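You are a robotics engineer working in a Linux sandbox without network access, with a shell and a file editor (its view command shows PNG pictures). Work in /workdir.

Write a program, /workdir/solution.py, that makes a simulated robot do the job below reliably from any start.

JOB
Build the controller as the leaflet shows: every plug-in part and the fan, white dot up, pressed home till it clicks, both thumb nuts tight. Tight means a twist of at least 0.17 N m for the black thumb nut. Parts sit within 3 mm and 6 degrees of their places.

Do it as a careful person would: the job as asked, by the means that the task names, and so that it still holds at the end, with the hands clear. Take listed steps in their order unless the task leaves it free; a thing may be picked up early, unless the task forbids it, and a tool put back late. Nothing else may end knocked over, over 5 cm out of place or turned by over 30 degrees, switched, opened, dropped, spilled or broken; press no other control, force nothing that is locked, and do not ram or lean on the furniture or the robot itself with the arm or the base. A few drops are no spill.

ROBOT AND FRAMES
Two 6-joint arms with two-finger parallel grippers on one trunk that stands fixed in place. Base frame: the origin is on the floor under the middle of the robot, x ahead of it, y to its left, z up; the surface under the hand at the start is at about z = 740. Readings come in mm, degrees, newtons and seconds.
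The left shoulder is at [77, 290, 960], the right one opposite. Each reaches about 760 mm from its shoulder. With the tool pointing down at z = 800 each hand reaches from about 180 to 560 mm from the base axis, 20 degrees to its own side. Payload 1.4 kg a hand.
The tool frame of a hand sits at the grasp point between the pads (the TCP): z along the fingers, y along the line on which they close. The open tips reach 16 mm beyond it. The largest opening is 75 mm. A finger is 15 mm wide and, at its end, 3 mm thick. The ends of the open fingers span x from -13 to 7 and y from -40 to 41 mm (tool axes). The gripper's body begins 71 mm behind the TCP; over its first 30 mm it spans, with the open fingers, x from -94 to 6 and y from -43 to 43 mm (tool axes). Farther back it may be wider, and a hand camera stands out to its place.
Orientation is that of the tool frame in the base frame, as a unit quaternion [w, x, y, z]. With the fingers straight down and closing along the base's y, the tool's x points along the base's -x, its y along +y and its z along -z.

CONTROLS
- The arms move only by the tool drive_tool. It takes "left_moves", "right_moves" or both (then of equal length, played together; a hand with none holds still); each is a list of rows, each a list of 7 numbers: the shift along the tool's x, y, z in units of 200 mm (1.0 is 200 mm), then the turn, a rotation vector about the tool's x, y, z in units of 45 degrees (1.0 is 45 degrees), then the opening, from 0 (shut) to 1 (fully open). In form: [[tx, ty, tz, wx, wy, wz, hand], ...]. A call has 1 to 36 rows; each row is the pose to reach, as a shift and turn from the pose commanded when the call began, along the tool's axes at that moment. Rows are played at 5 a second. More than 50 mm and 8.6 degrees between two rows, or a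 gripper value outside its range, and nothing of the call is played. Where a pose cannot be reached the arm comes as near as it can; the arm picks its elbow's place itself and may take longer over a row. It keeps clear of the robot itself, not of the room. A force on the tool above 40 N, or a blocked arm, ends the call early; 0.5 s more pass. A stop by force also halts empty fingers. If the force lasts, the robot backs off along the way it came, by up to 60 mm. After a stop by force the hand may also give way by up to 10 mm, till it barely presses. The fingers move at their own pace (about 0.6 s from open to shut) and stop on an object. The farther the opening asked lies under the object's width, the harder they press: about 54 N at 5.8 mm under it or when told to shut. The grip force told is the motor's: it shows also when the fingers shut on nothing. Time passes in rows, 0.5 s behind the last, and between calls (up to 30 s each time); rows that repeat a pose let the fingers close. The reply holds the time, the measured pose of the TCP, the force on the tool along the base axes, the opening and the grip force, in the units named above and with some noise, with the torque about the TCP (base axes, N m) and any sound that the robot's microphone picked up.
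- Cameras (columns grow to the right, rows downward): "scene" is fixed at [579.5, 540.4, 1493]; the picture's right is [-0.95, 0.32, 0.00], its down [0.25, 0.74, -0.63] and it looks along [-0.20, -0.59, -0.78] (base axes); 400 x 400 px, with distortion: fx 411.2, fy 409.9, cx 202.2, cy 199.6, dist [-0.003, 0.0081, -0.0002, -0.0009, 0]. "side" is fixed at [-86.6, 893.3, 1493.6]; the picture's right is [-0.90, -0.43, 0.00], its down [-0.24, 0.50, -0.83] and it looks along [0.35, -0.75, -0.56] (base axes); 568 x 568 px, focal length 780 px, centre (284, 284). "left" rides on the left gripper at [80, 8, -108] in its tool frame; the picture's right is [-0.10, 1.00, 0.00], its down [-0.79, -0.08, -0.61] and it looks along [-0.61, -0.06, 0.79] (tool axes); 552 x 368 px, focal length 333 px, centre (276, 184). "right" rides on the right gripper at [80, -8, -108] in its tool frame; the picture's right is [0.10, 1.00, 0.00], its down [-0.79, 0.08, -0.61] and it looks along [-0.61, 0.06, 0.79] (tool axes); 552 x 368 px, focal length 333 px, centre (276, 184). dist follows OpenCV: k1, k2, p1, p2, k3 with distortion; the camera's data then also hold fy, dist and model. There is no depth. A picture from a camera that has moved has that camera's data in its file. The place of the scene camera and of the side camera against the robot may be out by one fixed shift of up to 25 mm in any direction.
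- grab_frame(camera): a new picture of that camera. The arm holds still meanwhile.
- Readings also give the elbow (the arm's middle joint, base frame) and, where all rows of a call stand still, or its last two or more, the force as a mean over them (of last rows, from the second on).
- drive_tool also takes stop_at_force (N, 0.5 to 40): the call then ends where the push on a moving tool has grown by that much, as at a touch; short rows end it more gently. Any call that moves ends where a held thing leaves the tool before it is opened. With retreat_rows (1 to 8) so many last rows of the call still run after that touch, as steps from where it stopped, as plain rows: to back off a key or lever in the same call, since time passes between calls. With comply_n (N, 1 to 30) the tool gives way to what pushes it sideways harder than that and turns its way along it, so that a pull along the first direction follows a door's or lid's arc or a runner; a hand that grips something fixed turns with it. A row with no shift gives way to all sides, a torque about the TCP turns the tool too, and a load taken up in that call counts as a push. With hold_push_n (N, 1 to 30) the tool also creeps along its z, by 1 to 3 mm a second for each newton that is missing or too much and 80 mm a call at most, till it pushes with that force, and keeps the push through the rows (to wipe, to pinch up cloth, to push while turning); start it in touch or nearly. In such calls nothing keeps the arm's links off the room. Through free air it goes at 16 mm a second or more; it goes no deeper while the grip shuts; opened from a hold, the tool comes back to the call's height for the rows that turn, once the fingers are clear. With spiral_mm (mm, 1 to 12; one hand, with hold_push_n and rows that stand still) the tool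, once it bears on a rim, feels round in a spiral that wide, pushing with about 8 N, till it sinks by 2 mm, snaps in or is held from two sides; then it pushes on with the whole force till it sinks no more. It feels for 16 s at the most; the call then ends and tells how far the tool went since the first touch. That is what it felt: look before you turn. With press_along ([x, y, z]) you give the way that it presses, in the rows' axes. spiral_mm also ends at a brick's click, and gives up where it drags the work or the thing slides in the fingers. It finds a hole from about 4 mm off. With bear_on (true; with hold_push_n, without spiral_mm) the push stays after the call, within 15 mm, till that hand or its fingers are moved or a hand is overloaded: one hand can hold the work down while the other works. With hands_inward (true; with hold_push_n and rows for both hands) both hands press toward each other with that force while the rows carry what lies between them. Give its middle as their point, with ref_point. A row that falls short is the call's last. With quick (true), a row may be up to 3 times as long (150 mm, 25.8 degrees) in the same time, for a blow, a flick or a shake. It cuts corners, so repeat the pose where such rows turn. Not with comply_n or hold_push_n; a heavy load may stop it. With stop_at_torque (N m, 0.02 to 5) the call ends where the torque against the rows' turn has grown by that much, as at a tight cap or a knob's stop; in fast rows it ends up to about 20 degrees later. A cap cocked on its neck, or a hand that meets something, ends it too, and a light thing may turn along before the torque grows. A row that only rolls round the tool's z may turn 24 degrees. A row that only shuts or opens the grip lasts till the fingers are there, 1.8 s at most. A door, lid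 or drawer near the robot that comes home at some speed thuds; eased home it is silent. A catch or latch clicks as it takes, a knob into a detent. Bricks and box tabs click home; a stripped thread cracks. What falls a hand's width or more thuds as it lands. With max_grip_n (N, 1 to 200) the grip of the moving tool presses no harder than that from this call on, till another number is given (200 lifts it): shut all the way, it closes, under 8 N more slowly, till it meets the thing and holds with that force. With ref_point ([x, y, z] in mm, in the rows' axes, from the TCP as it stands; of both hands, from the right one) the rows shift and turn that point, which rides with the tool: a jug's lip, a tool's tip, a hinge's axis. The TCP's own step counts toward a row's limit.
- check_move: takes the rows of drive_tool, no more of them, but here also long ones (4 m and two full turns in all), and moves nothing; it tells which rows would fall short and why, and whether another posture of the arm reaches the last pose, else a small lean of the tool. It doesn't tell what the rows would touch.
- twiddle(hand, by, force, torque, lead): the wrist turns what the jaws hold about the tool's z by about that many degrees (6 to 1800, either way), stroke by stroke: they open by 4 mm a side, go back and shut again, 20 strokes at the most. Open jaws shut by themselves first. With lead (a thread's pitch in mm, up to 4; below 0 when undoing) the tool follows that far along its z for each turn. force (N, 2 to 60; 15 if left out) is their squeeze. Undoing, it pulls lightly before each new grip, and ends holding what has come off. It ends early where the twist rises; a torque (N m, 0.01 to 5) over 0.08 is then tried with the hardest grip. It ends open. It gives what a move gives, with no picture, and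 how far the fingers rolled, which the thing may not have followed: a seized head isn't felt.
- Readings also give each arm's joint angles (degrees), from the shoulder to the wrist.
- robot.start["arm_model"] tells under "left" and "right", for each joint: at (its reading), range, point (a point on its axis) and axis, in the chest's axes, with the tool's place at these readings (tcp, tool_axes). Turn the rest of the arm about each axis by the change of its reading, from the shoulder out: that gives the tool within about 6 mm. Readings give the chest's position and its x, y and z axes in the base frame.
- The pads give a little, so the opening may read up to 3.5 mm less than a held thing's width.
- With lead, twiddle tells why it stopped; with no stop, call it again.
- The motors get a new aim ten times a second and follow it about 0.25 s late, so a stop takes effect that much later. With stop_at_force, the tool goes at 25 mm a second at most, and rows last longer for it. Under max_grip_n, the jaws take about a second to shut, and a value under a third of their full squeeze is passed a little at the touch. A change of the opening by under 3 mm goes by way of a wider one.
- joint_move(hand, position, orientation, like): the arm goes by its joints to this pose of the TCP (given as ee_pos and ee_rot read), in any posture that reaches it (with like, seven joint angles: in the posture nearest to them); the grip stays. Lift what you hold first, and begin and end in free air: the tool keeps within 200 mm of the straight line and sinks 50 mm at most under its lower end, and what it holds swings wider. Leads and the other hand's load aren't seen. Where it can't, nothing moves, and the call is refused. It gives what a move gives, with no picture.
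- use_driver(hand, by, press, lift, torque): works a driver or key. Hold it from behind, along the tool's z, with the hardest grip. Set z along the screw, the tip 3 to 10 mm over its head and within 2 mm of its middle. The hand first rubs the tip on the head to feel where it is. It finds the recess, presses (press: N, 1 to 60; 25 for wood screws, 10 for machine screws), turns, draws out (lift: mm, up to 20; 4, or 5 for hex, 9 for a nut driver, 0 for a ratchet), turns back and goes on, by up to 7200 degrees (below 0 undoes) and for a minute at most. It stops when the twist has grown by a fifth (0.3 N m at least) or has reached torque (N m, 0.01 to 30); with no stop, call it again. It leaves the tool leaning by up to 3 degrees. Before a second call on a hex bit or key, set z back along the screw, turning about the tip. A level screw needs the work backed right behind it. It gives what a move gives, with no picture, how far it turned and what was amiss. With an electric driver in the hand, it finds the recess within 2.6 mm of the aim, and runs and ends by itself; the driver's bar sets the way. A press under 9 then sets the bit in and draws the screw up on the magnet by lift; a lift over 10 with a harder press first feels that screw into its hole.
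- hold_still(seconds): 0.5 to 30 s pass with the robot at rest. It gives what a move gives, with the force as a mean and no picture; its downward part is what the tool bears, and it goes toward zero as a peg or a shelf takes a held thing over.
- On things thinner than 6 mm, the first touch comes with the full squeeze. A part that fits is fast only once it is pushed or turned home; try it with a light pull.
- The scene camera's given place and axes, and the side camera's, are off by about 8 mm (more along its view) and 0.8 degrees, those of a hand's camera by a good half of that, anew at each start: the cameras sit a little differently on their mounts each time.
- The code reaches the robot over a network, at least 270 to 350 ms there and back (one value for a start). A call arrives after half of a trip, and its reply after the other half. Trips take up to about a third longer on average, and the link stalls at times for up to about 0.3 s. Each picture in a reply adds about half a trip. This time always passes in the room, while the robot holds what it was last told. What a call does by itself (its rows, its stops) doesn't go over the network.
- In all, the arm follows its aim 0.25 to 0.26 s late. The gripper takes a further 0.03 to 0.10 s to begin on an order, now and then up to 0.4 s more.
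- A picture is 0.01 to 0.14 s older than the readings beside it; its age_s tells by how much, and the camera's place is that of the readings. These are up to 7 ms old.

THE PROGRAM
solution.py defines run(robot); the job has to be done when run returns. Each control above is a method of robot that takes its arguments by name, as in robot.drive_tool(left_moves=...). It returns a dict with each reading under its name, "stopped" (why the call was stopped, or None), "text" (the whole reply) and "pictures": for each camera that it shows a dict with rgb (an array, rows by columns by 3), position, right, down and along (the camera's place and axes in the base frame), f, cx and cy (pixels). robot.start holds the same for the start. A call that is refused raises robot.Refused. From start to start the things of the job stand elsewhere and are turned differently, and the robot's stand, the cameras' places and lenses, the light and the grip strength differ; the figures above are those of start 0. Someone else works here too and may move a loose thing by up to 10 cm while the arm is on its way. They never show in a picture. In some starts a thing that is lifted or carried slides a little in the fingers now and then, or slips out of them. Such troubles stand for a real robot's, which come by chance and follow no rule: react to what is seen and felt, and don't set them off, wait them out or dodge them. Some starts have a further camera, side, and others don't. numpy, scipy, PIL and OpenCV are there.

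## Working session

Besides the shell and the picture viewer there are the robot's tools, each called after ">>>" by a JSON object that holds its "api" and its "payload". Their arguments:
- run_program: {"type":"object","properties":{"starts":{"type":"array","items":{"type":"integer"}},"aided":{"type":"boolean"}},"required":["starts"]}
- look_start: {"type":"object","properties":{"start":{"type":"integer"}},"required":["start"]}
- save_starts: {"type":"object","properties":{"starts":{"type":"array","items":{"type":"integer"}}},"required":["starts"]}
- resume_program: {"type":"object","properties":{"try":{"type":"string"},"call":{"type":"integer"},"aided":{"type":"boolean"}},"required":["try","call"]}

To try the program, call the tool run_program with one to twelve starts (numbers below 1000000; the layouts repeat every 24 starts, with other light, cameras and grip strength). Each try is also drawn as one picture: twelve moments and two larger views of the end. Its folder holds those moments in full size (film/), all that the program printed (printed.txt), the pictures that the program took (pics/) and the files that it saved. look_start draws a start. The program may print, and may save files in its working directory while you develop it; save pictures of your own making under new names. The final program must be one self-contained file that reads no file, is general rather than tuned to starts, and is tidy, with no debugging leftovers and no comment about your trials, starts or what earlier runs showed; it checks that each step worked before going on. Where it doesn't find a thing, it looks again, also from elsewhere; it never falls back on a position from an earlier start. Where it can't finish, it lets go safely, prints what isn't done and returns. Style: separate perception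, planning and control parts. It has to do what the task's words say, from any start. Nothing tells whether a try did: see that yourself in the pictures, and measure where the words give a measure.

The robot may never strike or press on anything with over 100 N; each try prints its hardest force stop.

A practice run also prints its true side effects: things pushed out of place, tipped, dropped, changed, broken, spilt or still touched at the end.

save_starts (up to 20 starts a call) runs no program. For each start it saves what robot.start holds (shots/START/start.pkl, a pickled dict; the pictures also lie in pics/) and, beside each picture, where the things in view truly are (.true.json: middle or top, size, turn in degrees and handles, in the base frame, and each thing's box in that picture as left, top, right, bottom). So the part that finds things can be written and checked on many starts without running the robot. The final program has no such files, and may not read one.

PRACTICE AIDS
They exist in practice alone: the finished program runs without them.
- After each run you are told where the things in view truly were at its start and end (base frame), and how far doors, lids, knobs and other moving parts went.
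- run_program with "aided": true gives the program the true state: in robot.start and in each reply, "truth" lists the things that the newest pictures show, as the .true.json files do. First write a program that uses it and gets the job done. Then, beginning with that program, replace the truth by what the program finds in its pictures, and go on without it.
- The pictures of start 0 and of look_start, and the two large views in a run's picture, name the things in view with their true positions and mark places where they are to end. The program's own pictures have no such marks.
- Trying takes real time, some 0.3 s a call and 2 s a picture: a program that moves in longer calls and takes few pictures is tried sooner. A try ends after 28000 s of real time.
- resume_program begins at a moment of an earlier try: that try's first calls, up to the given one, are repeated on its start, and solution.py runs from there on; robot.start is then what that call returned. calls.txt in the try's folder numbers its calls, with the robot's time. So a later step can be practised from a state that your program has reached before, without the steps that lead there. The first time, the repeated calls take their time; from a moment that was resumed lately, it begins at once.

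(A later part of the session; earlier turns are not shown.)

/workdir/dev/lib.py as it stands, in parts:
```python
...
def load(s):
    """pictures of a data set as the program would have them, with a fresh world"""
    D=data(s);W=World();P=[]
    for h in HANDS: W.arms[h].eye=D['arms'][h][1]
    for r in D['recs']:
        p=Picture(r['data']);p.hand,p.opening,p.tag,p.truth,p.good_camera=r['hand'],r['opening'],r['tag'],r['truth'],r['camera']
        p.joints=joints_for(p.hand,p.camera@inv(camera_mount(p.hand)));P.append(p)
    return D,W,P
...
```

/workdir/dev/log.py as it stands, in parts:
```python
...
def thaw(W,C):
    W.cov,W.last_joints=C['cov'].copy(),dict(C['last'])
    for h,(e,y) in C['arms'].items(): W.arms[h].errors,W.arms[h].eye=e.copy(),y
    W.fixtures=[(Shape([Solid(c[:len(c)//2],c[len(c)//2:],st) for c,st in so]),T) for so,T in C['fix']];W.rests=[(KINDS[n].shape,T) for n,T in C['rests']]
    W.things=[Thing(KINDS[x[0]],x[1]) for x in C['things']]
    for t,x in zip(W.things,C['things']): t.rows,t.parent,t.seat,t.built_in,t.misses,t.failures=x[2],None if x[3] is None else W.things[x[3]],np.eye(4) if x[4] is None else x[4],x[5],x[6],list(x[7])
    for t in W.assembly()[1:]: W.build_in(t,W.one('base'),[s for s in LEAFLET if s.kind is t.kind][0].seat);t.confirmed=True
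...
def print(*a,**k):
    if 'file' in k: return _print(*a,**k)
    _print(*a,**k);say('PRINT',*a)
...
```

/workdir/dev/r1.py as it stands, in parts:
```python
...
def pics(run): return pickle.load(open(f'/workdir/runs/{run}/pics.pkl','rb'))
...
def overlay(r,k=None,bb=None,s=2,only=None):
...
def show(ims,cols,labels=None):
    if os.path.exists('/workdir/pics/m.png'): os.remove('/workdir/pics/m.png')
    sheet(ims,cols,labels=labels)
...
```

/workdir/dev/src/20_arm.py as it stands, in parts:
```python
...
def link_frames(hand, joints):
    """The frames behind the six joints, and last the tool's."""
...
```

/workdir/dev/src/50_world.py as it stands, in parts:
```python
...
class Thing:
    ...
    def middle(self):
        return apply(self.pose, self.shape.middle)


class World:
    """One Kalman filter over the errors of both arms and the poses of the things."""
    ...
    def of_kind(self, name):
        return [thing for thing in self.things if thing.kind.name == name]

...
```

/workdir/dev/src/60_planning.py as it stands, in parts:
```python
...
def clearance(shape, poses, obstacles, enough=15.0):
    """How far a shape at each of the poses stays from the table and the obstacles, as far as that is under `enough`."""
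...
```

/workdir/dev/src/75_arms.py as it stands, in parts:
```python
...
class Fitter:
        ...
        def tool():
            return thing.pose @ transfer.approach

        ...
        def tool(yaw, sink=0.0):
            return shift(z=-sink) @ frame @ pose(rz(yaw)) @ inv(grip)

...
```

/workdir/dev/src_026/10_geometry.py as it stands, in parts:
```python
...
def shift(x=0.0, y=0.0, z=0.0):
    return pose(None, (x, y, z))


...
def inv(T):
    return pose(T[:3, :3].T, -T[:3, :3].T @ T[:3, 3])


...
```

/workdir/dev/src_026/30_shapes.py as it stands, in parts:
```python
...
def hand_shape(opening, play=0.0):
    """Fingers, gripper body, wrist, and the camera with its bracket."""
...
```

```bash
cd /workdir/dev; cat src/55_finder*; cat aid.py log.py build.py
```

```text
# ======================================================================================================================
# Perception: finding the things
# ======================================================================================================================

class Sighting:
    """A pose at which pictures may show a thing. From a `merit` of 1 on they show it clearly."""

    def __init__(self, kind, T, merit):
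        self.pose, self.middle, self.merit, self.clear = T, apply(T, kind.shape.middle), merit, merit >= 1


class Finder:
    """Finds things in pictures and enters them into the world."""

    STANDING = {'holders': MAT_THICKNESS, 'board': MAT_THICKNESS + REST_HEIGHT, 'base': MAT_THICKNESS, 'bridge': MAT_THICKNESS + REST_HEIGHT}
    FARTHEST = 790

    def __init__(self, world):
        self.world = world

    def single_views(self, pictures, kind, bottom, doubt):
        """Where single pictures show a large thing, the clearest first: (length of outline on edges, picture, pose seen from the camera)."""
        swept = [(score, picture, T) for picture in pictures
                 for score, T in sweep(TopView([picture], 5), kind.shape, bottom, yaws=(0, 360 / len(kind.symmetries)))]
        found = []
        for _, picture, T in sorted(swept, key=lambda entry: -entry[0])[:7]:
            guesses = [inv(picture.camera) @ T @ pose(rz(turn)) for turn in range(0, 360 // len(kind.symmetries), 180)]
            fit = max((Fit(picture, kind.shape, X, doubt) for X in guesses), key=lambda fit: fit.support)
            if fit.good(0.55):
                found.append(((fit.support - 0.45) * fit.seen * fit.pose[2, 3] / picture.f, picture, fit.pose))
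        return sorted(found, key=lambda entry: -entry[0])

    def set_up(self, pictures):
        """Finds the large things, and with them the errors of the arms."""
        world = self.world
        sightings = {name: self.single_views(pictures, KINDS[name], TABLE_TOP + height, spread(6, 6, 20, 4, 4, 4))
                     for name, height in self.STANDING.items()}
        for name, height in self.STANDING.items():
            thing, kind = world.one(name), KINDS[name]
            for _, picture, X in sightings[name]:
                world.note_move(picture.hand, picture.joints)
                T = world.camera(picture) @ X
                if thing is None:
                    thing = Thing(kind, T)
                    world.put(thing, resting(kind.shape, rz(yaw_of(T)), *thing.middle[:2], TABLE_TOP + height),
                              spread(40, 40, 0.2 if name == 'holders' else 6, 0.15, 0.15, 8))
                turn = min(kind.symmetries, key=lambda turn: abs(wrap(yaw_of(T @ turn) - yaw_of(thing.pose))))
                world.measure(picture, thing, guess=X @ turn)
        if any(world.lacks(KINDS[name]) for name in self.STANDING):
            return False
        world.rests = [(thing.shape, thing.pose) for thing in world.of_kind('board') + world.of_kind('bridge')]
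        for thing in world.things:
            bottom = thing.pose[2, 3] + thing.shape.low[2] - TABLE_TOP
            world.pin(thing, 2, min(np.array([0, MAT_THICKNESS, MAT_THICKNESS + REST_HEIGHT]) - bottom, key=abs), 0.25)
        for picture in pictures:
            world.observe(picture)
        return True

    def relocate(self, pictures, thing):
        """Finds a large thing anew. What is built together with it has moved along."""
        world, kind = self.world, thing.kind
        together = world.assembly() if thing in world.assembly() else []
        bottom = thing.pose[2, 3] + kind.shape.low[2] if together else TABLE_TOP + MAT_THICKNESS + 4
        for _, picture, X in self.single_views(pictures, kind, bottom, spread(6, 6, 20, 6, 6, 4))[:1]:
            T = picture.camera @ X
            T = min(T @ kind.symmetries, key=lambda turned: abs(wrap(yaw_of(turned) - yaw_of(thing.pose))))
            move = flat(*T[:2, 3], thing.pose[2, 3], yaw_of(T)) @ inv(flat(*thing.pose[:3, 3], yaw_of(thing.pose)))
            for member in together:
                world.put(member, move @ member.pose, spread(3, 3, 0.3, 0.15, 0.15, 1.5))
            if not together:
                world.put(thing, T, spread(3, 3, 4, 2, 2, 1.5))
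            return True
        return False

    def find_fixtures(self, pictures):
        """Enters the leaflet, the green cloth and the blue binder as obstacles."""
        view = TopView(pictures, 3)
        view.allowed = view.xy[..., 0] > self.world.one('holders').middle[0] + 100
        self.world.fixtures += [(STAND, T) for _, T in sweep(view, CARD, TABLE_TOP, yaws=(-30, 30))]
        for stuff, height, taper in ((GREEN, 40, 0.6), (BLUE, 330, 1.0)):
            patches = (view.mean([self.unexplained(picture, stuff) for picture in pictures], TABLE_TOP) > 0.4) & self.open_cells(view)
            patches = cv2.morphologyEx(patches.astype(np.uint8), cv2.MORPH_OPEN, np.ones((7, 7)))
            patches = cv2.dilate(patches, np.ones((7, 7))) if stuff == BLUE else patches
            for contour in cv2.findContours(patches, cv2.RETR_EXTERNAL, cv2.CHAIN_APPROX_SIMPLE)[0]:
                if cv2.contourArea(contour) * view.cell ** 2 > 2600:
                    columns, rows = cv2.approxPolyDP(cv2.convexHull(contour), 1, True)[:, 0].T
                    foot = view.xy[rows, columns]
                    top = foot.mean(0) + taper * (foot - foot.mean(0))
                    solid = Solid([(*p, TABLE_TOP) for p in foot], [(*p, TABLE_TOP + height) for p in top], stuff)
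                    self.world.fixtures.append((Shape([solid]), np.eye(4)))

    def open_cells(self, view):
        """The cells that no tall fixture stands on."""
        points = np.dstack([view.xy, np.full(view.xy.shape[:2], TABLE_TOP + 1)])
        return np.all([shape.distance(apply(inv(T), points)) > 0 for shape, T in self.world.fixtures if shape.high[2] - shape.low[2] > 45], 0)

    def unexplained(self, picture, stuff):
        """The picture's likeness to a stuff, but nowhere above 0 where a known thing accounts for it."""
        alike = (BLACK, HOLE, GREY, METAL, MIRROR) if stuff == BLACK else (stuff,)
        solids = [(apply(thing.pose, solid.corners), solid.stuff) for thing in self.world.things if not thing.hand for solid in thing.shape.solids]
        known = np.zeros(picture.free.shape, np.uint8)
        for corners, own in sorted(solids, key=lambda solid: solid[0][:, 2].max()):
            picture.fill(known, apply(inv(picture.camera), corners), int(own in alike))
        return np.minimum(likeness(picture, stuff), 1 - cv2.dilate(known, np.ones((7, 7))))

    def polish(self, pictures, kind, T, level):
        """Fits a pose to the edges in several pictures. Returns it with the mean share of its outline that lies on edges."""
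        upright = level and abs(T[2, 2]) > 0.99
        doubt = spread(2.5, 2.5, 2, *[1 if upright else 8] * 2, 0.01 if kind.round and upright else 8, frame=T)
        centred = adjoint(shift(*kind.shape.middle))
        doubt, sway, supports = centred @ doubt @ centred.T, spread(0.8, 0.8, 0.8, 0.3, 0.3, 0.3), []
        for picture in pictures + pictures[:1]:
            others = self.world.around(picture, picture.camera, Thing(kind, T), T)
            fit = Fit(picture, kind.shape, inv(picture.camera) @ T, doubt + sway, others)
            supports.append((fit.support - 0.01 * fit.surprise, fit.seen + 1))
            if fit.good(0.35):
                gain = doubt @ np.linalg.inv(doubt + sway)
                T = T @ untwist(gain @ fit.twist)
                doubt = doubt - gain @ (doubt + sway - np.linalg.inv(np.linalg.inv(doubt + sway) + fit.information)) @ gain.T
        supports, weights = zip(*supports[1:])
        return T, np.average(supports, weights=weights)

    @staticmethod
    def dot_first(pictures, kind, T):
        """The pose of a dark thing with a pale dot on its top, turned over if the pictures show that dot on the other side."""
        turned, ring, votes = T @ about(rx(180), kind.shape.middle), np.array([rz(angle)[0] for angle in range(0, 360, 20)]), 0.0
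        for picture, (P, sign) in itertools.product(pictures, ((T, 1), (turned, -1))):
            X = inv(picture.camera) @ P @ shift(z=kind.shape.high[2])
            inner, outer = (np.percentile(np.log(sample(picture.smooth, picture.project(apply(X, radius * ring))).mean(1) + 10), share)
                            for radius, share in ((4, 70), (14, 40)))
            votes += sign * max(-unit(X[:3, 3]) @ X[:3, 2] - 0.2, 0) * np.clip(inner - outer - 0.9, -0.9, 0.9)
        return T if votes >= 0 else turned

    @staticmethod
    def closest(pictures, kind, point):
        """The three pictures that show a thing at the point best."""
        rated = []
        for picture in pictures:
            ring = apply(inv(picture.camera), point + 0.6 * kind.shape.radius * np.vstack([np.eye(3), -np.eye(3)]))
            shown = np.mean(picture.shows(picture.project(ring)))
            if ring[0, 2] > 60 and shown > 0.4:
                rated.append((ring[0, 2] / shown ** 2, picture))
        return [picture for _, picture in sorted(rated, key=lambda entry: entry[0])[:3]]

    def identify(self, pictures, kind, point, leaning):
        """The best sighting of a small thing near the point."""
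        pictures, best = self.closest(pictures, kind, point), (-1, resting(kind.shape, np.eye(3), *point[:2], TABLE_TOP), 0)
        if pictures and kind.colour == WHITE:
            return max([Sighting(kind, *best[1:]), *self.tubes(TopView(pictures, 1.2, point[:2], (70, 70)), kind, 1, point)], key=lambda s: s.merit)
        stuffs = set(kind.shape.stuff) & {kind.colour, BLACK, WHITE}
        evidence = [{stuff: self.unexplained(picture, stuff) for stuff in stuffs} for picture in pictures]
        for score, T, level in best_attitudes(pictures, evidence, kind, point, self.world.ground(point[:2]), leaning) if pictures else ():
            T, support = self.polish(pictures, kind, self.dot_first(pictures, kind, T) if WHITE in stuffs else T, level)
            if 0.7 * min(score, 0.9) + support + 0.03 * level > best[0]:
                best = 0.7 * min(score, 0.9) + support + 0.03 * level, T, min(support / 0.48, 0.6 + 5 * score)
        return Sighting(kind, *best[1:])

    def tubes(self, view, kind, count, point=None):
        """Sightings of a pale tube, standing or lying, by its edges alone."""
        ground, found = self.world.ground(view.xy), []
        for other in self.world.of_kind(kind.name):
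            view.allowed &= np.linalg.norm(view.xy - other.middle[:2], axis=2) > 12
        if point is not None:
            view.allowed &= np.linalg.norm(view.xy - point[:2], axis=2) < 25
        for tilt, yaws, needed in ((0, (0, 1), 0.27), (90, (0, 180), 0.42)):
            for score, T in sweep(view, kind.shape, ground, tilt, yaws, count):
                found.append(Sighting(kind, T, score / needed))
        return found

    def spots(self, view, kind, count):
        """Places at which the pictures show the colour of a kind of thing."""
        height = self.world.ground(view.xy) + kind.shape.middle[2]
        colour = view.mean([np.maximum(self.unexplained(picture, kind.colour), 0) for picture in view.pictures], height)
        size = kind.shape.radius / view.cell
        disc = cv2.getStructuringElement(cv2.MORPH_ELLIPSE, (2 * round(0.7 * size) + 1,) * 2).astype(np.float32)
        inside, around = cv2.filter2D(colour, -1, disc / disc.sum()), cv2.GaussianBlur(colour, (0, 0), 1.3 * size)
        score = cv2.GaussianBlur(inside, (0, 0), 0.2 * size) - 1.3 * around - 0.004
        return [np.r_[view.xy[cell], height[cell]] for cell in view.peaks(score, kind.shape.radius, count)]

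    def sightings(self, pictures, kind, leaning=False):
        """Where the pictures may show small things of a kind that are not known yet, the clearest first."""
        view, count = TopView(pictures, 1.5 if kind.colour == WHITE else 2.5), kind.count - len(self.world.of_kind(kind.name)) + 2
        view.allowed = self.open_cells(view) & (view.xy[..., 0] < self.FARTHEST)
        if kind.colour == WHITE:
            found = self.tubes(view, kind, count)
        else:
            found = [self.identify(pictures, kind, point, leaning) for point in self.spots(view, kind, count)]
        found.sort(key=lambda sighting: -sighting.merit)
        return [s for k, s in enumerate(found) if all(np.linalg.norm(s.middle - other.middle) > 0.8 * kind.shape.radius for other in found[:k])]

    def could_lean(self, thing, T):
        """Whether a thing at T is close to the mat's edge or to anything else."""
        world, inside = self.world, self.world.inside_mat(apply(T, thing.shape.corners))
        others = [(shape, P) for shape, P in world.obstacles([thing]) + world.rests if shape is not MAT]
        points = apply(T, thing.shape.points)
        return inside.min() < 12 and inside.max() > -12 or any(shape.distance(apply(inv(P), points)).min() < 6 for shape, P in others)

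    def enter(self, thing, sighting, picture=None):
        """Puts a small thing into the world, and ties it to the camera if one has just seen it."""
        T, shape = sighting.pose, thing.shape
        upright = angle_between(T[:3, 2], UP) < (6.5 if self.could_lean(thing, T) else 25)
        if upright:
            T = pose(turn_onto(T[:3, 2], UP) @ T[:3, :3], T[:3, 3])
            T[:3, 3] += sighting.middle - apply(T, shape.middle)
            ground = float(self.world.ground(sighting.middle[:2]))
            T[2, 3] = ground if abs(T[2, 3] - ground) < 3.5 else T[2, 3]
        doubt = spread(2, 2, 0.5, 0.5, 0.5, 0.01 if thing.kind.round else 4) if upright else spread(2, 2, 1.5, 3, 3, 3, frame=T)
        self.world.put(thing, T, doubt)
        if picture:
            self.world.measure(picture, thing)
        return thing
import pickle, time
np.set_printoptions(precision=2, suppress=True, linewidth=170)
NAMES={'fan bridge':'bridge','main board':'board','controller base':'base','thumb nut':'nut','black fan':'fan','terminal':'terminal','processor':'processor','driver':'driver','fuse':'fuse','spacer':'spacer','relay':'relay'}
def kind_of(x): return next((v for n,v in NAMES.items() if n in x['name']),None)
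def truth_world(W,T):
    for x in T:
        k=KINDS[kind_of(x)];P=flat(0,0,0,x['yaw']);P[:3,3]=np.array(x['centre'])-P[:3,:3]@k.shape.middle
        P[2,3]={'board':758.6,'base':755.8,'bridge':760}.get(k.name,740 if x['foot_top_z'][0]<744 else 749)
        W.put(Thing(k,P),P,spread(1,1,.2,.2,.2,.7))
    if W.one('board'):
        b=W.one('board').pose;P=flat(b[0,3]-40,b[1,3]+237,749,-90);W.put(Thing(KINDS['holders'],P),P,spread(2,2,.01,.01,.01,1))
def brief(r,h):
    t=[l for l in r['text'].splitlines() if not any(l.startswith(k) for k in('left_','right_','chest','clock','truth'))]
    return f"t{r['clock']:.0f} pos{np.array(r[h+'_ee_pos'])} F{np.array(r[h+'_wrist_force'])} T{np.array(r[h+'_ft_torque'])} w{r[h+'_grip_width']} g{r[h+'_finger_force']} {r['stopped']} | "+' '.join(t)[:400]
import sys, os, traceback
LOG=open('log.txt','w');STATE=dict(calls=0,truth=None,job=None,pics=[],cpu=time.process_time())
def say(*a): print(*a,file=LOG,flush=True)
def short(r,h):
    t=' '.join(l for l in r['text'].splitlines() if not any(l.startswith(k) for k in('left_','right_','chest','clock','truth')))
    t=re.sub(r"(left|right) joints allow a turn about the tool's z of: \[[^]]*\]|stopped in row.*|the (left|right) tool went since the first touch:",'',t)
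    t=re.sub(r'stops so far: \d+, the hardest at','max',t)
    return f"F{np.round(r[h+'_wrist_force']).astype(int)} Tz{r[h+'_ft_torque'][2]} w{r[h+'_grip_width']} {re.sub(r'stopped in row|; the commanded.*','',r['stopped'] or '')} {' '.join(t.split())[:150]}"
def true_of(name,near):
    c=[x for x in STATE['truth'] or [] if kind_of(x)==name]
    return min(c,key=lambda x:np.linalg.norm(np.array(x['centre'])-near)) if c else None
def vs_truth(th,P=None):
    W=STATE['job'].world;P=th.pose if P is None else P;m=apply(P,th.shape.middle);x=true_of(th.kind.name,m)
    if not x: return ''
    return f" [err {(m-x['centre']).round(1)} y{0 if th.kind.round else wrap(yaw_of(P)-x['yaw'],360/len(th.kind.symmetries)):.0f} t{angle_between(P[:3,2],UP):.0f}/{x['tilt']:.0f}]"
def hook(cls,name,before=None,after=None):
    f=getattr(cls,name)
    def g(self,*a,**k):
        if before: before(self,*a,**k)
        r=f(self,*a,**k)
        if after: after(self,r,*a,**k)
        return r
    setattr(cls,name,g)
def _call(s,r,name,**k):
    STATE['calls']+=1
    h='left' if 'left_moves' in k else 'right'
    if (r['stopped'] and 'spiral_mm' not in k) or 'out of reach' in r['text'] or 'thud' in r['text']: say(f'   ! c{STATE["calls"]}',short(r,h))
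hook(Link,'call',after=_call)
def _picture(self,data=None):
    r=self.link.robot.grab_frame(camera=self.name);STATE['calls']+=1;STATE['truth']=r.get('truth');STATE['data']=r['pictures'][self.name]
    return _old_picture(self,STATE['data'])
_old_picture=Hand.picture;Hand.picture=_picture
def _observe(s,fits,p):
    if hasattr(p,'logged'): return
    p.logged=1;load=s.load_of(p.hand)
    d=STATE['data'];STATE['pics'].append(dict(call=STATE['calls'],hand=p.hand,opening=p.opening,camera=p.camera,truth=STATE['truth'],joints=p.joints,eye=s.arms[p.hand].eye,
        data={k:(np.asarray(v) if k!='rgb' else cv2.imencode('.png',np.asarray(v))[1]) for k,v in d.items() if k in('rgb','f','cx','cy','right','down','along','position')},
        things=[(t.kind.name,t.pose if not t.hand else p.camera@inv(s.arms[p.hand].eye)@t.grip,t.hand,t.built_in) for t in s.things]))
    say(f'   look#{len(STATE["pics"])-1} c{STATE["calls"]} {p.hand[0]}',' '.join(f'{"*" if t.hand else ""}{t.kind.name[:3]}{f.support*100:.0f}'+(f'/{f.surprise:.0f}' if f.surprise>9 else '') for t,f in fits.items()),
        vs_truth(load,p.camera@inv(s.arms[p.hand].eye)@load.grip) if load else '')
hook(World,'observe',after=_observe)
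hook(Finder,'identify',after=lambda s,r,pics,kind,pt,lean: lean and say(f'   identify {kind.name} {pt.round()} -> {r.middle.round()} merit {r.merit:.2f} tilt {angle_between(r.pose[:3,2],UP):.0f}'))
hook(Finder,'enter',after=lambda s,r,th,si,p=None: say(f'  enter {th.kind.name} {th.middle.round()} m{si.merit:.2f}',vs_truth(th)))
hook(Scout,'search',before=lambda s,th: say('  SEARCH',th.kind.name),after=lambda s,r,th: say('  search ->',r))
hook(Arms,'calibrate',after=lambda s,r,h: say('eye',h.name,twist(inv(camera_mount(h.name))@h.arm.eye)))
hook(Arms,'go',after=lambda s,r,h,T,o=None: h.miss(T)>10 and say(f'   go miss {h.miss(T):.0f}',T[:3,3].round(),h.joints.round()))
def _pick(s,tr):
    T=tr.thing.pose@tr.approach;say(f'  pick c{STATE["calls"]} {tr.hand} final={tr.final} w{tr.width} at{T[:3,3].round()} lean{angle_between(T[:3,2],-UP):.0f} q{s.world.arms[tr.hand].joints_for(T).round()} grasp{tr.grasp[:3,3].round(1)}'+f' open{tr.opening-tr.width:.0f} risk{tr.risk:.1f}'+('' if tr.final else f' to{tr.target[:3,3].round()} tilt{angle_between(tr.target[:3,2],UP):.0f}'))
hook(Fitter,'pick',before=_pick)
hook(World,'take',after=lambda s,r,th,h,found,planned: say(f'   shut w{STATE["job"].arms.hands[h].width} off',twist(found@inv(planned))[:3].round(1),vs_truth(th)))
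def _push(s,r,force,*a,**k):
    J=STATE['job'];th=J.world.load_of(s.name);st=J.open_steps[0]
    if th:
        P=inv(st.goal(J.world))@s.pose@th.grip;say(f'    push{force} c{STATE["calls"]}',P[:3,3].round(1),'' if th.kind.round else f'y{wrap(yaw_of(P),90):.1f}',short(r,s.name))
hook(Hand,'push',after=_push)
def _play(s,r,aims,**k):
    J=STATE['job'];th=J.world.load_of(s.name)
    if th and th.kind.name=='nut' and ('stop_at_torque' in k or (len(aims)==3 and aims[0] is aims[1])):
        P=inv(J.open_steps[0].goal(J.world))@s.pose@th.grip;say(f'    turn{len(aims)}',P[:3,3].round(1),short(s.link.reply,s.name))
hook(Hand,'play',after=_play)
hook(Fitter,'drag',before=lambda s,th,n,T,m: say('  DRAG',th.kind.name,n,m.round(),'lean %.0f'%angle_between(T[:3,2],-UP),s.world.arms[n].joints_for(T).round()))
def _mounted(s,r,step,turn):
    say('   left at',min((twist(inv(step.goal(s.world)@y)@s.thing.pose) for y in s.thing.kind.symmetries),key=lambda x:abs(x[5])).round(1),s.thing.confirmed,vs_truth(s.thing))
hook(Fitter,'mount',after=_mounted)
def _freeze(J):
    W=J.world;ix=lambda t:None if t is None else W.things.index(t)
    return dict(cov=W.cov,arms={h:(a.errors,a.eye) for h,a in W.arms.items()},last=W.last_joints,fix=[([(s.corners,s.stuff) for s in sh.solids],T) for sh,T in W.fixtures],
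      rests=[(n,T) for n,(sh,T) in zip(('board','bridge'),W.rests)],left=len(J.open_steps),busy=J.arms.busy,hands={h:(x.opening,x.aim) for h,x in J.arms.hands.items()},
      things=[(t.kind.name,t.pose,t.rows,ix(t.parent),t.seat,t.built_in,t.misses,t.failures) for t in W.things])
def thaw(W,C):
    W.cov,W.last_joints=C['cov'].copy(),dict(C['last'])
    for h,(e,y) in C['arms'].items(): W.arms[h].errors,W.arms[h].eye=e.copy(),y
    W.fixtures=[(Shape([Solid(c[:len(c)//2],c[len(c)//2:],st) for c,st in so]),T) for so,T in C['fix']];W.rests=[(KINDS[n].shape,T) for n,T in C['rests']]
    W.things=[Thing(KINDS[x[0]],x[1]) for x in C['things']]
    for t,x in zip(W.things,C['things']): t.rows,t.parent,t.seat,t.built_in,t.misses,t.failures=x[2],None if x[3] is None else W.things[x[3]],np.eye(4) if x[4] is None else x[4],x[5],x[6],list(x[7])
    for t in W.assembly()[1:]: W.build_in(t,W.one('base'),[s for s in LEAFLET if s.kind is t.kind][0].seat);t.confirmed=True
def _attempt(s,step):
    say(f'== {step.kind.name} c{STATE["calls"]} t{s.arms.link.reply["clock"]:.0f} cpu{time.process_time()-STATE["cpu"]:.0f}')
    pickle.dump(_freeze(s),open(f'state{STATE["calls"]}.pkl','wb'))
hook(Job,'attempt',before=_attempt)
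def _init(s,r,robot): STATE['job']=s;STATE['truth']=robot.start.get('truth')
hook(Job,'__init__',after=_init)
if 'RESUME' in globals():
    def _prepare(s):
        C=pickle.load(open(f'/workdir/runs/{RESUME[0]}/state{RESUME[1]}.pkl','rb'));thaw(s.world,C);STATE['calls']=RESUME[1]
        s.open_steps=LEAFLET[-C['left']:][:RESUME[2]];s.arms.busy=C['busy'];s.arms.link.call('hold_still',seconds=.5)
        for h,(o,a) in C['hands'].items(): s.arms.hands[h].opening,s.arms.hands[h].aim=o,a
    Job.prepare=_prepare
_run=run;_print=print
def print(*a,**k):
    if 'file' in k: return _print(*a,**k)
    _print(*a,**k);say('PRINT',*a)
def run(robot):
    try: _run(robot)
    except Exception: say(traceback.format_exc());_print(traceback.format_exc()[-600:])
    finally:
        say(f'END c{STATE["calls"]} t{STATE["job"].arms.link.reply["clock"]:.0f} cpu{time.process_time()-STATE["cpu"]:.0f}');pickle.dump(STATE['pics'],open('pics.pkl','wb'))
hook(Hand,'set_opening',after=lambda s,r,o,**k: o==0 and not STATE['job'].world.load_of(s.name) and say(f'   close w{s.width}'))
import sys,glob
s=''.join(open(f).read() for f in sorted(glob.glob('/workdir/dev/src/*.py')))
for t in sys.argv[1:]: s+='\n\n'+open('/workdir/dev/'+t).read()
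open('/workdir/solution.py','w').write(s.rstrip()+'\n')
compile(s,'solution','exec');print(len(s.splitlines()),'lines')
```

```bash
cd /workdir/dev; ls; for f in q2.py u11.py u12.py u13.py; do echo "--- $f"; cat $f; done; grep -n "robot's body\|meet" /workdir/runs/02[4-8]*/log.txt | cut -c1-230 | head -30
```

```text
aid.py
base0.py
board.pkl
bound.pkl
build.py
cal0.pkl
cal18.pkl
cams.pkl
cov.py
cov2.py
d0.py
d1.py
d2.py
d3.py
d4.py
d5.py
d6.py
e1.py
e2.py
e3.py
e4.py
ed.py
fingers.pkl
k0.py
l1.py
lib.py
lib_old.py
log.py
m1.py
m10.py
m11.py
m12.py
m13.py
m14.py
m15.py
m16.py
m2.py
m3.py
m4.py
m5.py
m6.py
m7.py
m8.py
m9.py
mask_005_start0_left.npy
mask_005_start0_right.npy
mask_006_start13_left.npy
mask_006_start13_right.npy
mask_006_start3_left.npy
mask_006_start3_right.npy
n1.py
n2.py
others.pkl
p1.py
p2.py
pr.sh
q1.py
q2.py
q3.py
q4.py
q5.py
q6.py
q7.py
r1.py
r2.py
r3.py
r4.py
r5.py
r6.py
res.py
sh.sh
sheet.py
show_truth.py
skip.py
src
src_022
src_024
src_026
src_old
t1.py
t10.py
t11.py
t12.py
t13.py
t2.py
t3.py
t4.py
t5.py
t6.py
t7.py
t8.py
t9.py
tj.py
tr0.py
u1.py
u10.py
u11.py
u12.py
u13.py
u14.py
u2.py
u3.py
u4.pkl
u4.py
u5.py
u6.py
u7.py
u8.py
u9.py
v1.py
w26.pkl
w30.pkl
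w32.pkl
w33.pkl
w34.pkl
w36.pkl
w42.pkl
w43.pkl
w45.pkl
w46.pkl
x1.py
--- q2.py
# plans the whole job offline in stored worlds
from lib import *
exec(open('/workdir/dev/log.py').read().split('def _freeze')[1].join(['def _freeze','']).split('def _attempt')[0])
def plan(name,verbose=False):
    C=pickle.load(open(name,'rb'));W=World();thaw(W,C);W.fixtures[0]=(TRUNK,np.eye(4));PL=Planner(W);t0=time.time()
    for step in LEAFLET[-C['left']:]:
        loose=[t for t in W.of_kind(step.kind.name) if not t.built_in]
        if not loose: print('  missing',step.kind.name);continue
        th=loose[0]
        for k in range(5):
            t=time.time();tr=PL.transfer(th,step);t=time.time()-t
            if tr is None: print('  NO WAY',th.kind.name,th.middle.round(),'tilt %.0f'%angle_between(th.pose[:3,2],UP));break
            T=th.pose@tr.approach;E=tr.target@tr.leave@tr.grasp;q=W.arms[tr.hand].joints_for(np.array([T,E]))
            room=[clearance(hand_shape(tr.width,FINGER_PLAY),X[None],W.obstacles([th]),8)[0] for X in(T,E)]
            if verbose or not tr.final or k or strain(q).max()>1.2 or min(room)<0:
                print(f'  {th.kind.name} {th.middle.round()} tilt{angle_between(th.pose[:3,2],UP):.0f} {tr.hand} w{tr.width} lean{angle_between(T[:3,2],-UP):.0f}/{angle_between(E[:3,2],-UP):.0f} strain{strain(q).round(1)} room{np.round(room,1)}',
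                  'final' if tr.final else f'-> {tr.target[:3,3].round()} tilt{angle_between(tr.target[:3,2],UP):.0f}',f'{t:.0f}s')
            th.pose=tr.target@tr.leave
            if tr.final: break
        th.pose=step.goal(W);W.build_in(th,W.one(step.parent),step.seat)
    print(name,f'{time.time()-t0:.0f}s',flush=True)
if __name__=='__main__':
    for s in sys.argv[1:] or DATA: plan(f'/workdir/dev/w{s}.pkl' if str(s).isdigit() else s)
--- u11.py
from q2 import *
def enum(name,kind,near,setpose=None):
    C=pickle.load(open('/workdir/runs/'+name,'rb'));W=World();thaw(W,C);W.fixtures[0]=(TRUNK,np.eye(4));PL=Planner(W)
    th=min(W.of_kind(kind),key=lambda t:np.linalg.norm(t.middle[:2]-near));th.failures=[]
    print(name,th.middle.round(),th.pose[:3,:3].round(2).tolist(),'card',[twist(T).round() for s,T in W.fixtures if s is not TRUNK][0])
    G=grasps_of(th.kind)
    for roll,yaw in itertools.product((0,16,-16,30,-30),(0,16,-16,30,-30,45,-45)):
        st=PL.start(th,roll,yaw);c=st.costs+G.flaws;n=np.isfinite(c).sum()
        if n:
            k,s,g=np.unravel_index(c.argmin(),c.shape);T=st.tools()[s,g];fl=np.where(np.isfinite(c).any((0,1)),G.flaws,9)
            room=[clearance(hand_shape(G.widths[g],st.play),T[None],o,8)[0] for o in ([],W.fixtures,W.obstacles([th]))]
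            print(' ',roll,yaw,n,HANDS[k],'cost %.1f flaw %.2f best flaw %.2f w%.1f lean %.0f'%(c.min(),G.flaws[g],fl.min(),G.widths[g],angle_between(T[:3,2],-UP)),W.arms[HANDS[k]].joints_for(T).round(),G.poses[g][:3,3].round(),np.round(room,1))
if __name__=='__main__':
    enum('026_start80/state226.pkl','driver',(715,34));enum('026_start80/state248.pkl','driver',(715,34))
--- u12.py
from q2 import *
import multiprocessing as mp
def job(run):
    f=min(glob.glob(run+'/state*.pkl'),key=lambda s:int(re.search(r'state(\d+)',s)[1]))
    C=pickle.load(open(f,'rb'));W=World();thaw(W,C);W.fixtures[0]=(TRUNK,np.eye(4));PL=Planner(W);out=[]
    for t in W.things: t.seat=np.eye(4) if t.seat is None else t.seat
    for step in LEAFLET:
        loose=[t for t in W.of_kind(step.kind.name) if not t.built_in]
        if not loose: continue
        th=loose[0];tr=PL.transfer(th,step)
        if tr is None or tr.risk>5: out.append(f'{run[-2:]} {th.kind.name} {th.middle.round()} tilt{angle_between(th.pose[:3,2],UP):.0f} risk {tr.risk if tr else 99:.1f} open{tr.opening-tr.width if tr else 0:.0f}')
        th.pose=step.goal(W);W.build_in(th,W.one(step.parent),step.seat)
    return out
if __name__=='__main__':
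    with mp.Pool(2) as p:
        for o in p.imap(job,sorted(glob.glob('/workdir/runs/02[46]_start*'))): print('\n'.join(o),flush=True) if o else None
--- u13.py
from q2 import *
def st(name):
    C=pickle.load(open('/workdir/runs/'+name,'rb'));W=World();thaw(W,C);W.fixtures[0]=(TRUNK,np.eye(4));return W,Planner(W)
for n in (226,248):
    W,PL=st(f'026_start80/state{n}.pkl');th=max(W.of_kind('driver'),key=lambda t:t.middle[0]);th.failures=[]
    for k in range(3):
        t=time.time();d=PL.drag(th);print(n,th.middle.round(),d and (d[0],d[2].round(),angle_between(d[1][:3,2],-UP),W.arms[d[0]].joints_for(d[1]).round()),time.time()-t)
        if not d: break
        th.pose=shift(*d[2])@th.pose;tr=PL.transfer(th,LEAFLET[4]);print('  then',tr and (tr.risk,tr.opening-tr.width,tr.width,tr.grasp[:3,3].round()))
        if tr and tr.risk<8.5: break
W,PL=st(sorted(glob.glob('/workdir/runs/026_start75/state*.pkl'))[0].split('runs/')[1])
for p in [(218,147,750),(200,-100,750),(215,300,750),(760,0,750),(500,100,780)]:
  cams=[]
  for k in range(2):
    t=time.time();h,T=PL.viewpoint(np.array(p,float),190,cams,'left');print(p,h,h and (T[:3,3].round(),W.arms[h].joints_for(T).round()),'%.2f'%(time.time()-t))
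    if h: cams.append(T@W.arms[h].eye)
/workdir/runs/024_start69/log.txt:302:   ! c550 F[-1  0  0] Tz-0.05 w32.1  right hand out of reach, approached as far as the arm can: row 8 (row 8: the arm would meet the robot's body; short by 3.0 mm and 9.0 degrees)
/workdir/runs/024_start69/log.txt:305:   ! c552 F[0 0 0] Tz0.02 w32.1  right hand out of reach, approached as far as the arm can: row 1 (row 1: the arm would meet the robot's body; short by 7.0 mm and 5.0 degrees)
/workdir/runs/024_start69/log.txt:306:   ! c553 F[0 1 0] Tz0.02 w32.1  right hand out of reach, approached as far as the arm can: row 1 (row 1: the arm would meet the robot's body; short by 8.0 mm and 6.0 degrees)
/workdir/runs/024_start69/log.txt:307:   ! c554 F[0 0 0] Tz-0.02 w32.1  right hand out of reach, approached as far as the arm can: row 1 (row 1: the arm would meet the robot's body; short by 7.0 mm and 6.0 degrees)
/workdir/runs/024_start69/log.txt:308:   ! c555 F[0 0 0] Tz-0.03 w32.1  right hand out of reach, approached as far as the arm can: row 1 (row 1: the arm would meet the robot's body; short by 8.0 mm and 6.0 degrees)
/workdir/runs/024_start69/log.txt:351:   ! c643 F[0 0 0] Tz-0.02 w32.1  right hand out of reach, approached as far as the arm can: row 7 (row 7: the arm would meet the robot's body; short by 2.0 mm and 7.0 degrees)
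/workdir/runs/024_start69/log.txt:354:   ! c645 F[1 1 0] Tz0.06 w32.1  right hand out of reach, approached as far as the arm can: row 1 (row 1: the arm would meet the robot's body; short by 7.0 mm and 5.0 degrees)
/workdir/runs/024_start69/log.txt:355:   ! c646 F[0 1 0] Tz0.01 w32.1  right hand out of reach, approached as far as the arm can: row 1 (row 1: the arm would meet the robot's body; short by 7.0 mm and 6.0 degrees)
/workdir/runs/024_start69/log.txt:356:   ! c647 F[0 1 0] Tz-0.02 w32.1  right hand out of reach, approached as far as the arm can: row 1 (row 1: the arm would meet the robot's body; short by 7.0 mm and 6.0 degrees)
/workdir/runs/026_start74/log.txt:61:   ! c85 F[1 0 0] Tz0.02 w16.8  left hand out of reach, approached as far as the arm can: row 1 (row 1: the arm would meet the robot's body; short by 7.0 mm and 1.0 degrees)
/workdir/runs/026_start74/log.txt:63:   ! c86 F[0 0 0] Tz0.0 w16.8  left hand out of reach, approached as far as the arm can: row 1 (row 1: the arm would meet the robot's body; short by 13.0 mm and 0.0 degrees)
/workdir/runs/026_start74/log.txt:64:   ! c87 F[ 0  1 -1] Tz-0.01 w16.8  left hand out of reach, approached as far as the arm can: row 1 (row 1: the arm would meet the robot's body; short by 12.0 mm and 0.0 degrees)
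/workdir/runs/026_start76/log.txt:161:   ! c282 F[1 1 0] Tz0.0 w0.0  left hand out of reach, approached as far as the arm can: row 2 (row 2: the arm would meet the robot's body; short by 4.0 mm and 6.0 degrees)
/workdir/runs/026_start76/log.txt:164:   ! c284 F[0 0 0] Tz0.01 w0.0  left hand out of reach, approached as far as the arm can: row 1 (row 1: the arm would meet the robot's body; short by 5.0 mm and 7.0 degrees)
/workdir/runs/028_start80/log.txt:38:   ! c289 F[1 1 1] Tz-0.01 w14.6  left hand out of reach, approached as far as the arm can: row 1 (row 1: the arm would meet the robot's body; short by 19.0 mm and 1.0 degrees)
/workdir/runs/028_start80/log.txt:39:   ! c290 F[ 1 -1  0] Tz-0.03 w14.6  left hand out of reach, approached as far as the arm can: row 1 (row 1: the arm would meet the robot's body; short by 12.0 mm and 0.0 degrees)
/workdir/runs/028_start80/log.txt:40:   ! c291 F[2 1 1] Tz0.01 w14.6  left hand out of reach, approached as far as the arm can: row 1 (row 1: the arm would meet the robot's body; short by 12.0 mm and 0.0 degrees)
/workdir/runs/028_start80/log.txt:41:   ! c292 F[2 0 2] Tz-0.03 w14.6  left hand out of reach, approached as far as the arm can: row 1 (row 1: the arm would meet the robot's body; short by 12.0 mm and 0.0 degrees)
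```

```bash
cd /workdir/dev; cat /workdir/runs/028_start80/log.txt | cut -c1-200 | head -150
```

```text
== driver c227 t417 cpu0
   look#0 c230 l  
   look#1 c232 l nut91 
   identify driver [716.  33. 749.] -> [717.  32. 750.] merit 1.58 tilt 180
  enter driver [717.  32. 749.] m1.58  [err [  9.1 -15.2  -0.6] y0 t179/180]
  DRAG driver left [-31.  26.   0.] lean 53 [ 22.  76.  50.   4.  81. -80.]
   look#2 c234 l dri82 
== driver c241 t454 cpu10
   look#3 c243 l  
   look#4 c245 l nut82 
   identify driver [686.  57. 749.] -> [680.  62. 750.] merit 0.93 tilt 180
   look#5 c247 l  
   identify driver [680.  62. 750.] -> [681.  61. 749.] merit 0.84 tilt 179
  SEARCH driver
   look#6 c249 l hol43/16 
   look#7 c251 l boa90 hol45/15 bas67 
   look#8 c253 l hol69/22 
   look#9 c255 l  
   look#10 c257 l nut88 
   identify driver [677.  62. 753.] -> [680.  61. 750.] merit 1.09 tilt 180
  enter driver [679.  60. 749.] m1.09  [err [ 11.5 -14.5  -1.1] y-0 t179/180]
  search -> True
  pick c257 left final=False w16.0 at[668.  60. 768.] lean50 q[ 24.  72.  50.  13. 110.  19.] grasp[11.   0.  -9.2] open8 risk4.1 to[330.  20. 759.] tilt180
   look#11 c259 l dri37 
   close w20.7
   close w20.3
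PRINT Trying again: the fingers missed the driver.
== driver c270 t513 cpu27
   look#12 c272 l  
   look#13 c274 l nut90 
   identify driver [679.  60. 749.] -> [680.  60. 749.] merit 1.17 tilt 180
  enter driver [680.  60. 749.] m1.17 
  pick c274 left final=False w16.0 at[669.  60. 768.] lean50 q[ 24.  73.  49.  14. 111.  19.] grasp[11.   0.  -9.2] open8 risk5.4 to[330.  20. 759.] tilt180
   look#14 c276 l dri47 
   close w14.6
   shut w14.6 off [3.2 0.8 0.1] 
   look#15 c288 l *dri62 bas89 boa74 hol49 spa62 ter82 rel88  [err [ 9.  -6.9 -1.2] y-2 t180/179]
   ! c289 F[1 1 1] Tz-0.01 w14.6  left hand out of reach, approached as far as the arm can: row 1 (row 1: the arm would meet the robot's body; short by 19.0 mm and 1.0 degrees)
   ! c290 F[ 1 -1  0] Tz-0.03 w14.6  left hand out of reach, approached as far as the arm can: row 1 (row 1: the arm would meet the robot's body; short by 12.0 mm and 0.0 degrees)
   ! c291 F[2 1 1] Tz0.01 w14.6  left hand out of reach, approached as far as the arm can: row 1 (row 1: the arm would meet the robot's body; short by 12.0 mm and 0.0 degrees)
   ! c292 F[2 0 2] Tz-0.03 w14.6  left hand out of reach, approached as far as the arm can: row 1 (row 1: the arm would meet the robot's body; short by 12.0 mm and 0.0 degrees)
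PRINT Trying again: the driver could not be set down.
   look#16 c295 l *dri57  [err [ 12.  -13.8   0.3] y-1 t179/179]
    push4 c298 [-145.4  255.5  -10. ] y0.7 F[-1  0  3] Tz-0.05 w14.6  
== driver c302 t564 cpu39
   look#17 c304 l  
   look#18 c306 l nut86 
   identify driver [685.  58. 749.] -> [688.  54. 750.] merit 1.57 tilt 179
  enter driver [688.  53. 749.] m1.57 
  DRAG driver left [ 7. 39.  0.] lean 40 [ 23.  71.  53.  18.  87. -93.]
   look#19 c308 l hol46 dri79 
== driver c315 t598 cpu52
   look#20 c317 l  
   look#21 c319 l nut81 
   identify driver [694.  93. 749.] -> [700.  85. 750.] merit 1.62 tilt 179
  enter driver [700.  84. 750.] m1.62 
  pick c319 left final=False w22.0 at[686.  84. 760.] lean50 q[ 21.  76.  46.  14. 108.  17.] grasp[13.2  0.  -0.8] open8 risk5.6 to[330. 310. 748.] tilt90
   look#22 c321 l dri73 
   close w20.7
   shut w20.7 off [ 1.  -0.1 -0.2] 
   look#23 c332 l *dri61  [err [10.  -3.  -0.7] y-52 t91/93]
    push4 c335 [-399.5  -99.7  -22.4] y7.2 F[1 0 7] Tz0.08 w20.7  
== driver c338 t635 cpu57
   look#24 c340 l fus58 
   look#25 c342 l  
   identify driver [330. 323. 746.] -> [335. 323. 748.] merit 1.72 tilt 93
  enter driver [336. 324. 747.] m1.72  [err [13.6 -3.3 -1.2] y-7 t93/95]
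  pick c342 left final=False w18.3 at[336. 339. 760.] lean35 q[-32.  45. 114.  44.  62.  54.] grasp[-13.2   0.   25.3] open8 risk2.4 to[ 330. -290.  740.] tilt0
   look#26 c344 l dri86 
   close w16.7
   shut w16.7 off [-0.8  0.7  0.2]  [err [13.5 -4.5 -0.2] y17 t93/95]
   look#27 c351 l *dri61 bri47 spa19 fan0 nut0 nut63  [err [-0.1 -7.2 -0.2] y-2 t1/4]
    push4 c354 [208.2 -95.5 -29.7] y30.4 F[0 3 3] Tz0.0 w16.7  
== driver c357 t670 cpu61
   look#28 c360 r bri70 boa89 bas77 spa28 ter74 
   look#29 c362 r bri77/10 
   identify driver [ 332. -295.  748.] -> [ 334. -297.  748.] merit 1.82 tilt 0
  enter driver [ 334. -296.  750.] m1.82  [err [ 1.3 -5.9 -0.5] y-2 t0/0]
  pick c362 right final=True w13.7 at[ 334. -296.  768.] lean0 q[  6.  28. 123.  29.  89. -27.] grasp[ 0.  -0.  28.1] open8 risk0.8
   look#30 c364 r bri83/10 spa17 dri72 nut78 spa7 ter77 
   close w12.9
   shut w12.9 off [-0.2  0.2  0.4]  [err [ 1.6 -6.3 -0.6] y-2 t0/0]
   look#31 c375 r *dri84 bas71 boa88/11 spa80 hol28  [err [ 5.1 -7.8 -0.7] y-1 t0/0]
   look#32 c377 r *dri86 bas73 boa88 hol31/10  [err [ 4.8 -8.4 -0.4] y-1 t0/0]
    push25 c380 [-2.5 -1.4 -1.2] y-0.5 F[1 0 4] Tz0.0 w12.9  5 (right hand): it sank and bears again, or is held from two sides [-0.6, -0.3, -4.9] heard: snap
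   look#33 c384 r bas76 boa86 hol21 dri95 
   left at [ 0.3  0.4 -0.3 -0.1 -0.2 -0.9] True  [err [ 5.3 -8.  -0.6] y-1 t0/1]
PRINT The controller is built.
END c385 t722 cpu66
```

```bash
cd /workdir/dev; cat > v2.py <<'E'
import pickle,sys,numpy as np
for run in sys.argv[2:]:
    P=pickle.load(open(f'/workdir/runs/{run}/pics.pkl','rb'));last=None
    for i,p in enumerate(P):
        s=[(np.round(x['centre']).astype(int).tolist(),round(x['tilt'])) for x in p['truth'] or [] if sys.argv[1] in x['name']]
        if s and s!=last: print(run,i,p['call'],p['hand'],s);last=s
E
timeout 100 python3 v2.py spacer 028_start80 026_start80; sed -n 345,356p /workdir/runs/028_start80/calls.txt | cut -c1-200; cat r1.py
```

```text
028_start80 0 230 left [([368, -103, 762], 0), ([336, -219, 762], 0)]
028_start80 28 360 right [([368, -103, 762], 0), ([352, -204, 746], 90)]
026_start80 0 3 left [([368, -103, 762], 0), ([336, -219, 762], 0)]
345 650.1 s drive_tool
346 651.2 s drive_tool
347 652.4 s drive_tool
348 653.7 s drive_tool
349 654.9 s drive_tool
350 661.2 s drive_tool
351 661.5 s grab_frame
352 663.0 s drive_tool
353 664.1 s drive_tool
354 666.3 s drive_tool
355 667.4 s drive_tool
356 668.9 s drive_tool
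from lib import *
import os
def pics(run): return pickle.load(open(f'/workdir/runs/{run}/pics.pkl','rb'))
def pic_of(r):
    d=dict(r['data']);d['rgb']=cv2.imdecode(d['rgb'],cv2.IMREAD_UNCHANGED);p=Picture(d);p.hand,p.opening,p.joints,p.camera=r['hand'],r['opening'],r['joints'],r['camera'];return p
def rel(run,looks):
    P=pics(run)
    for k in looks:
        r=P[k];th={n:T for n,T,h,b in r['things']};load=[(n,T) for n,T,h,b in r['things'] if h]
        if not load: continue
        n,T=load[0];goals=[th[s.parent]@s.seat for s in LEAFLET if s.kind.name==n];G=min(goals,key=lambda G:np.linalg.norm(G[:2,3]-T[:2,3]))
        x=min((twist(inv(G@s)@T) for s in KINDS[n].symmetries),key=lambda x:np.linalg.norm(x[3:]))
        tool=r['camera']@inv(r['eye']);print(k,n,x.round(1),'q',r['joints'].round(),'grip',twist(inv(T)@tool)[:3].round(1),'lean %.0f'%angle_between(tool[:3,2],-UP),'board',twist(th['board']).round(1)[[2,3,4]],'base',twist(th['base']).round(1)[[2,3,4]])
def overlay(r,k=None,bb=None,s=2,only=None):
    p=pic_of(r);im=cv2.resize((255*(p.rgb/255)**.75).astype(np.uint8),None,fx=s,fy=s,interpolation=cv2.INTER_CUBIC)
    for n,T,h,b in r['things']:
        if only is not None and not(n in only or h and 'load' in only): continue
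        X=inv(r['camera'])@T
        if X[2,3]<40: continue
        o=Outline(p,KINDS[n].shape,X,spacing=3)
        if len(o.points):
            for u in o.locate(X)[1]: cv2.circle(im,tuple(int(v) for v in ((u+.5)*s-.5)*16),12,(255,255,0) if h else (255,0,0),-1,cv2.LINE_AA,4)
    if bb is not None: im=im[int(bb[1]*s):int(bb[3]*s),int(bb[0]*s):int(bb[2]*s)]
    return im
def show(ims,cols,labels=None):
    if os.path.exists('/workdir/pics/m.png'): os.remove('/workdir/pics/m.png')
    sheet(ims,cols,labels=labels)
if __name__=='__main__':
    rel('022_start52',[26,27,28,29,30,45,46,47,48,49,50,55,56,57])
    P=pics('022_start52');show([overlay(P[k],s=1.4) for k in (46,49,56,57)],2)
```

```bash
cd /workdir/dev; cat > v3.py <<'E'
from r1 import *
P=pics('028_start80')
show([overlay(P[k],s=1.1) for k in (26,27,28,30)],2)
from q2 import *
C=pickle.load(open('/workdir/runs/028_start80/state338.pkl','rb'));W=World();thaw(W,C)
for t in W.things: print(t.kind.name,t.middle.round(),t.built_in)
r=P[27];tool=r['camera']@inv(r['eye']);print(tool.round(2),r['joints'].round())
for f in link_frames('left',r['joints']): print(f[:3,3].round())
sp=[t for t in W.of_kind('spacer')]
for s in sp: print(s.middle.round(),clearance(hand_shape(18,3),np.array([shift(z=-dz)@tool for dz in (0,10,20,25)]),[(s.shape,s.pose)],60))
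E
timeout 100 python3 v3.py
```

```text
holders [572. 117. 752.] False
board [461. -81. 776.] True
base [460. -81. 788.] False
bridge [ 427. -317.  762.] False
fan [ 530. -321.  759.] False
nut [ 530. -379.  756.] False
nut [ 715. -369.  747.] False
fuse [422. 227. 743.] False
relay [404.  78. 760.] False
terminal [319.  89. 751.] False
terminal [ 338. -162.  750.] False
spacer [ 372. -111.  762.] False
spacer [ 350. -221.  762.] False
processor [495. -37. 777.] True
driver [429. -15. 778.] True
driver [429. -51. 778.] True
driver [330. 323. 746.] False
[[  -0.28    0.87    0.41  319.41]
 [   0.48    0.49   -0.73 -276.28]
 [  -0.83   -0.01   -0.55  785.08]
 [   0.      0.      0.      1.  ]] [ 66.  59.  78. -11.  96.   6.]
[ 60. 300. 960.]
[ 68. 282. 960.]
[ 160.   75. 1096.]
[ 247. -119.  959.]
[ 271. -174.  916.]
[ 271. -174.  916.]
[ 327. -269.  784.]
[ 372. -111.  762.] [21.7 11.7  1.7 -3.3]
[ 350. -221.  762.] [18.84 11.7   1.7  -3.3 ]
```

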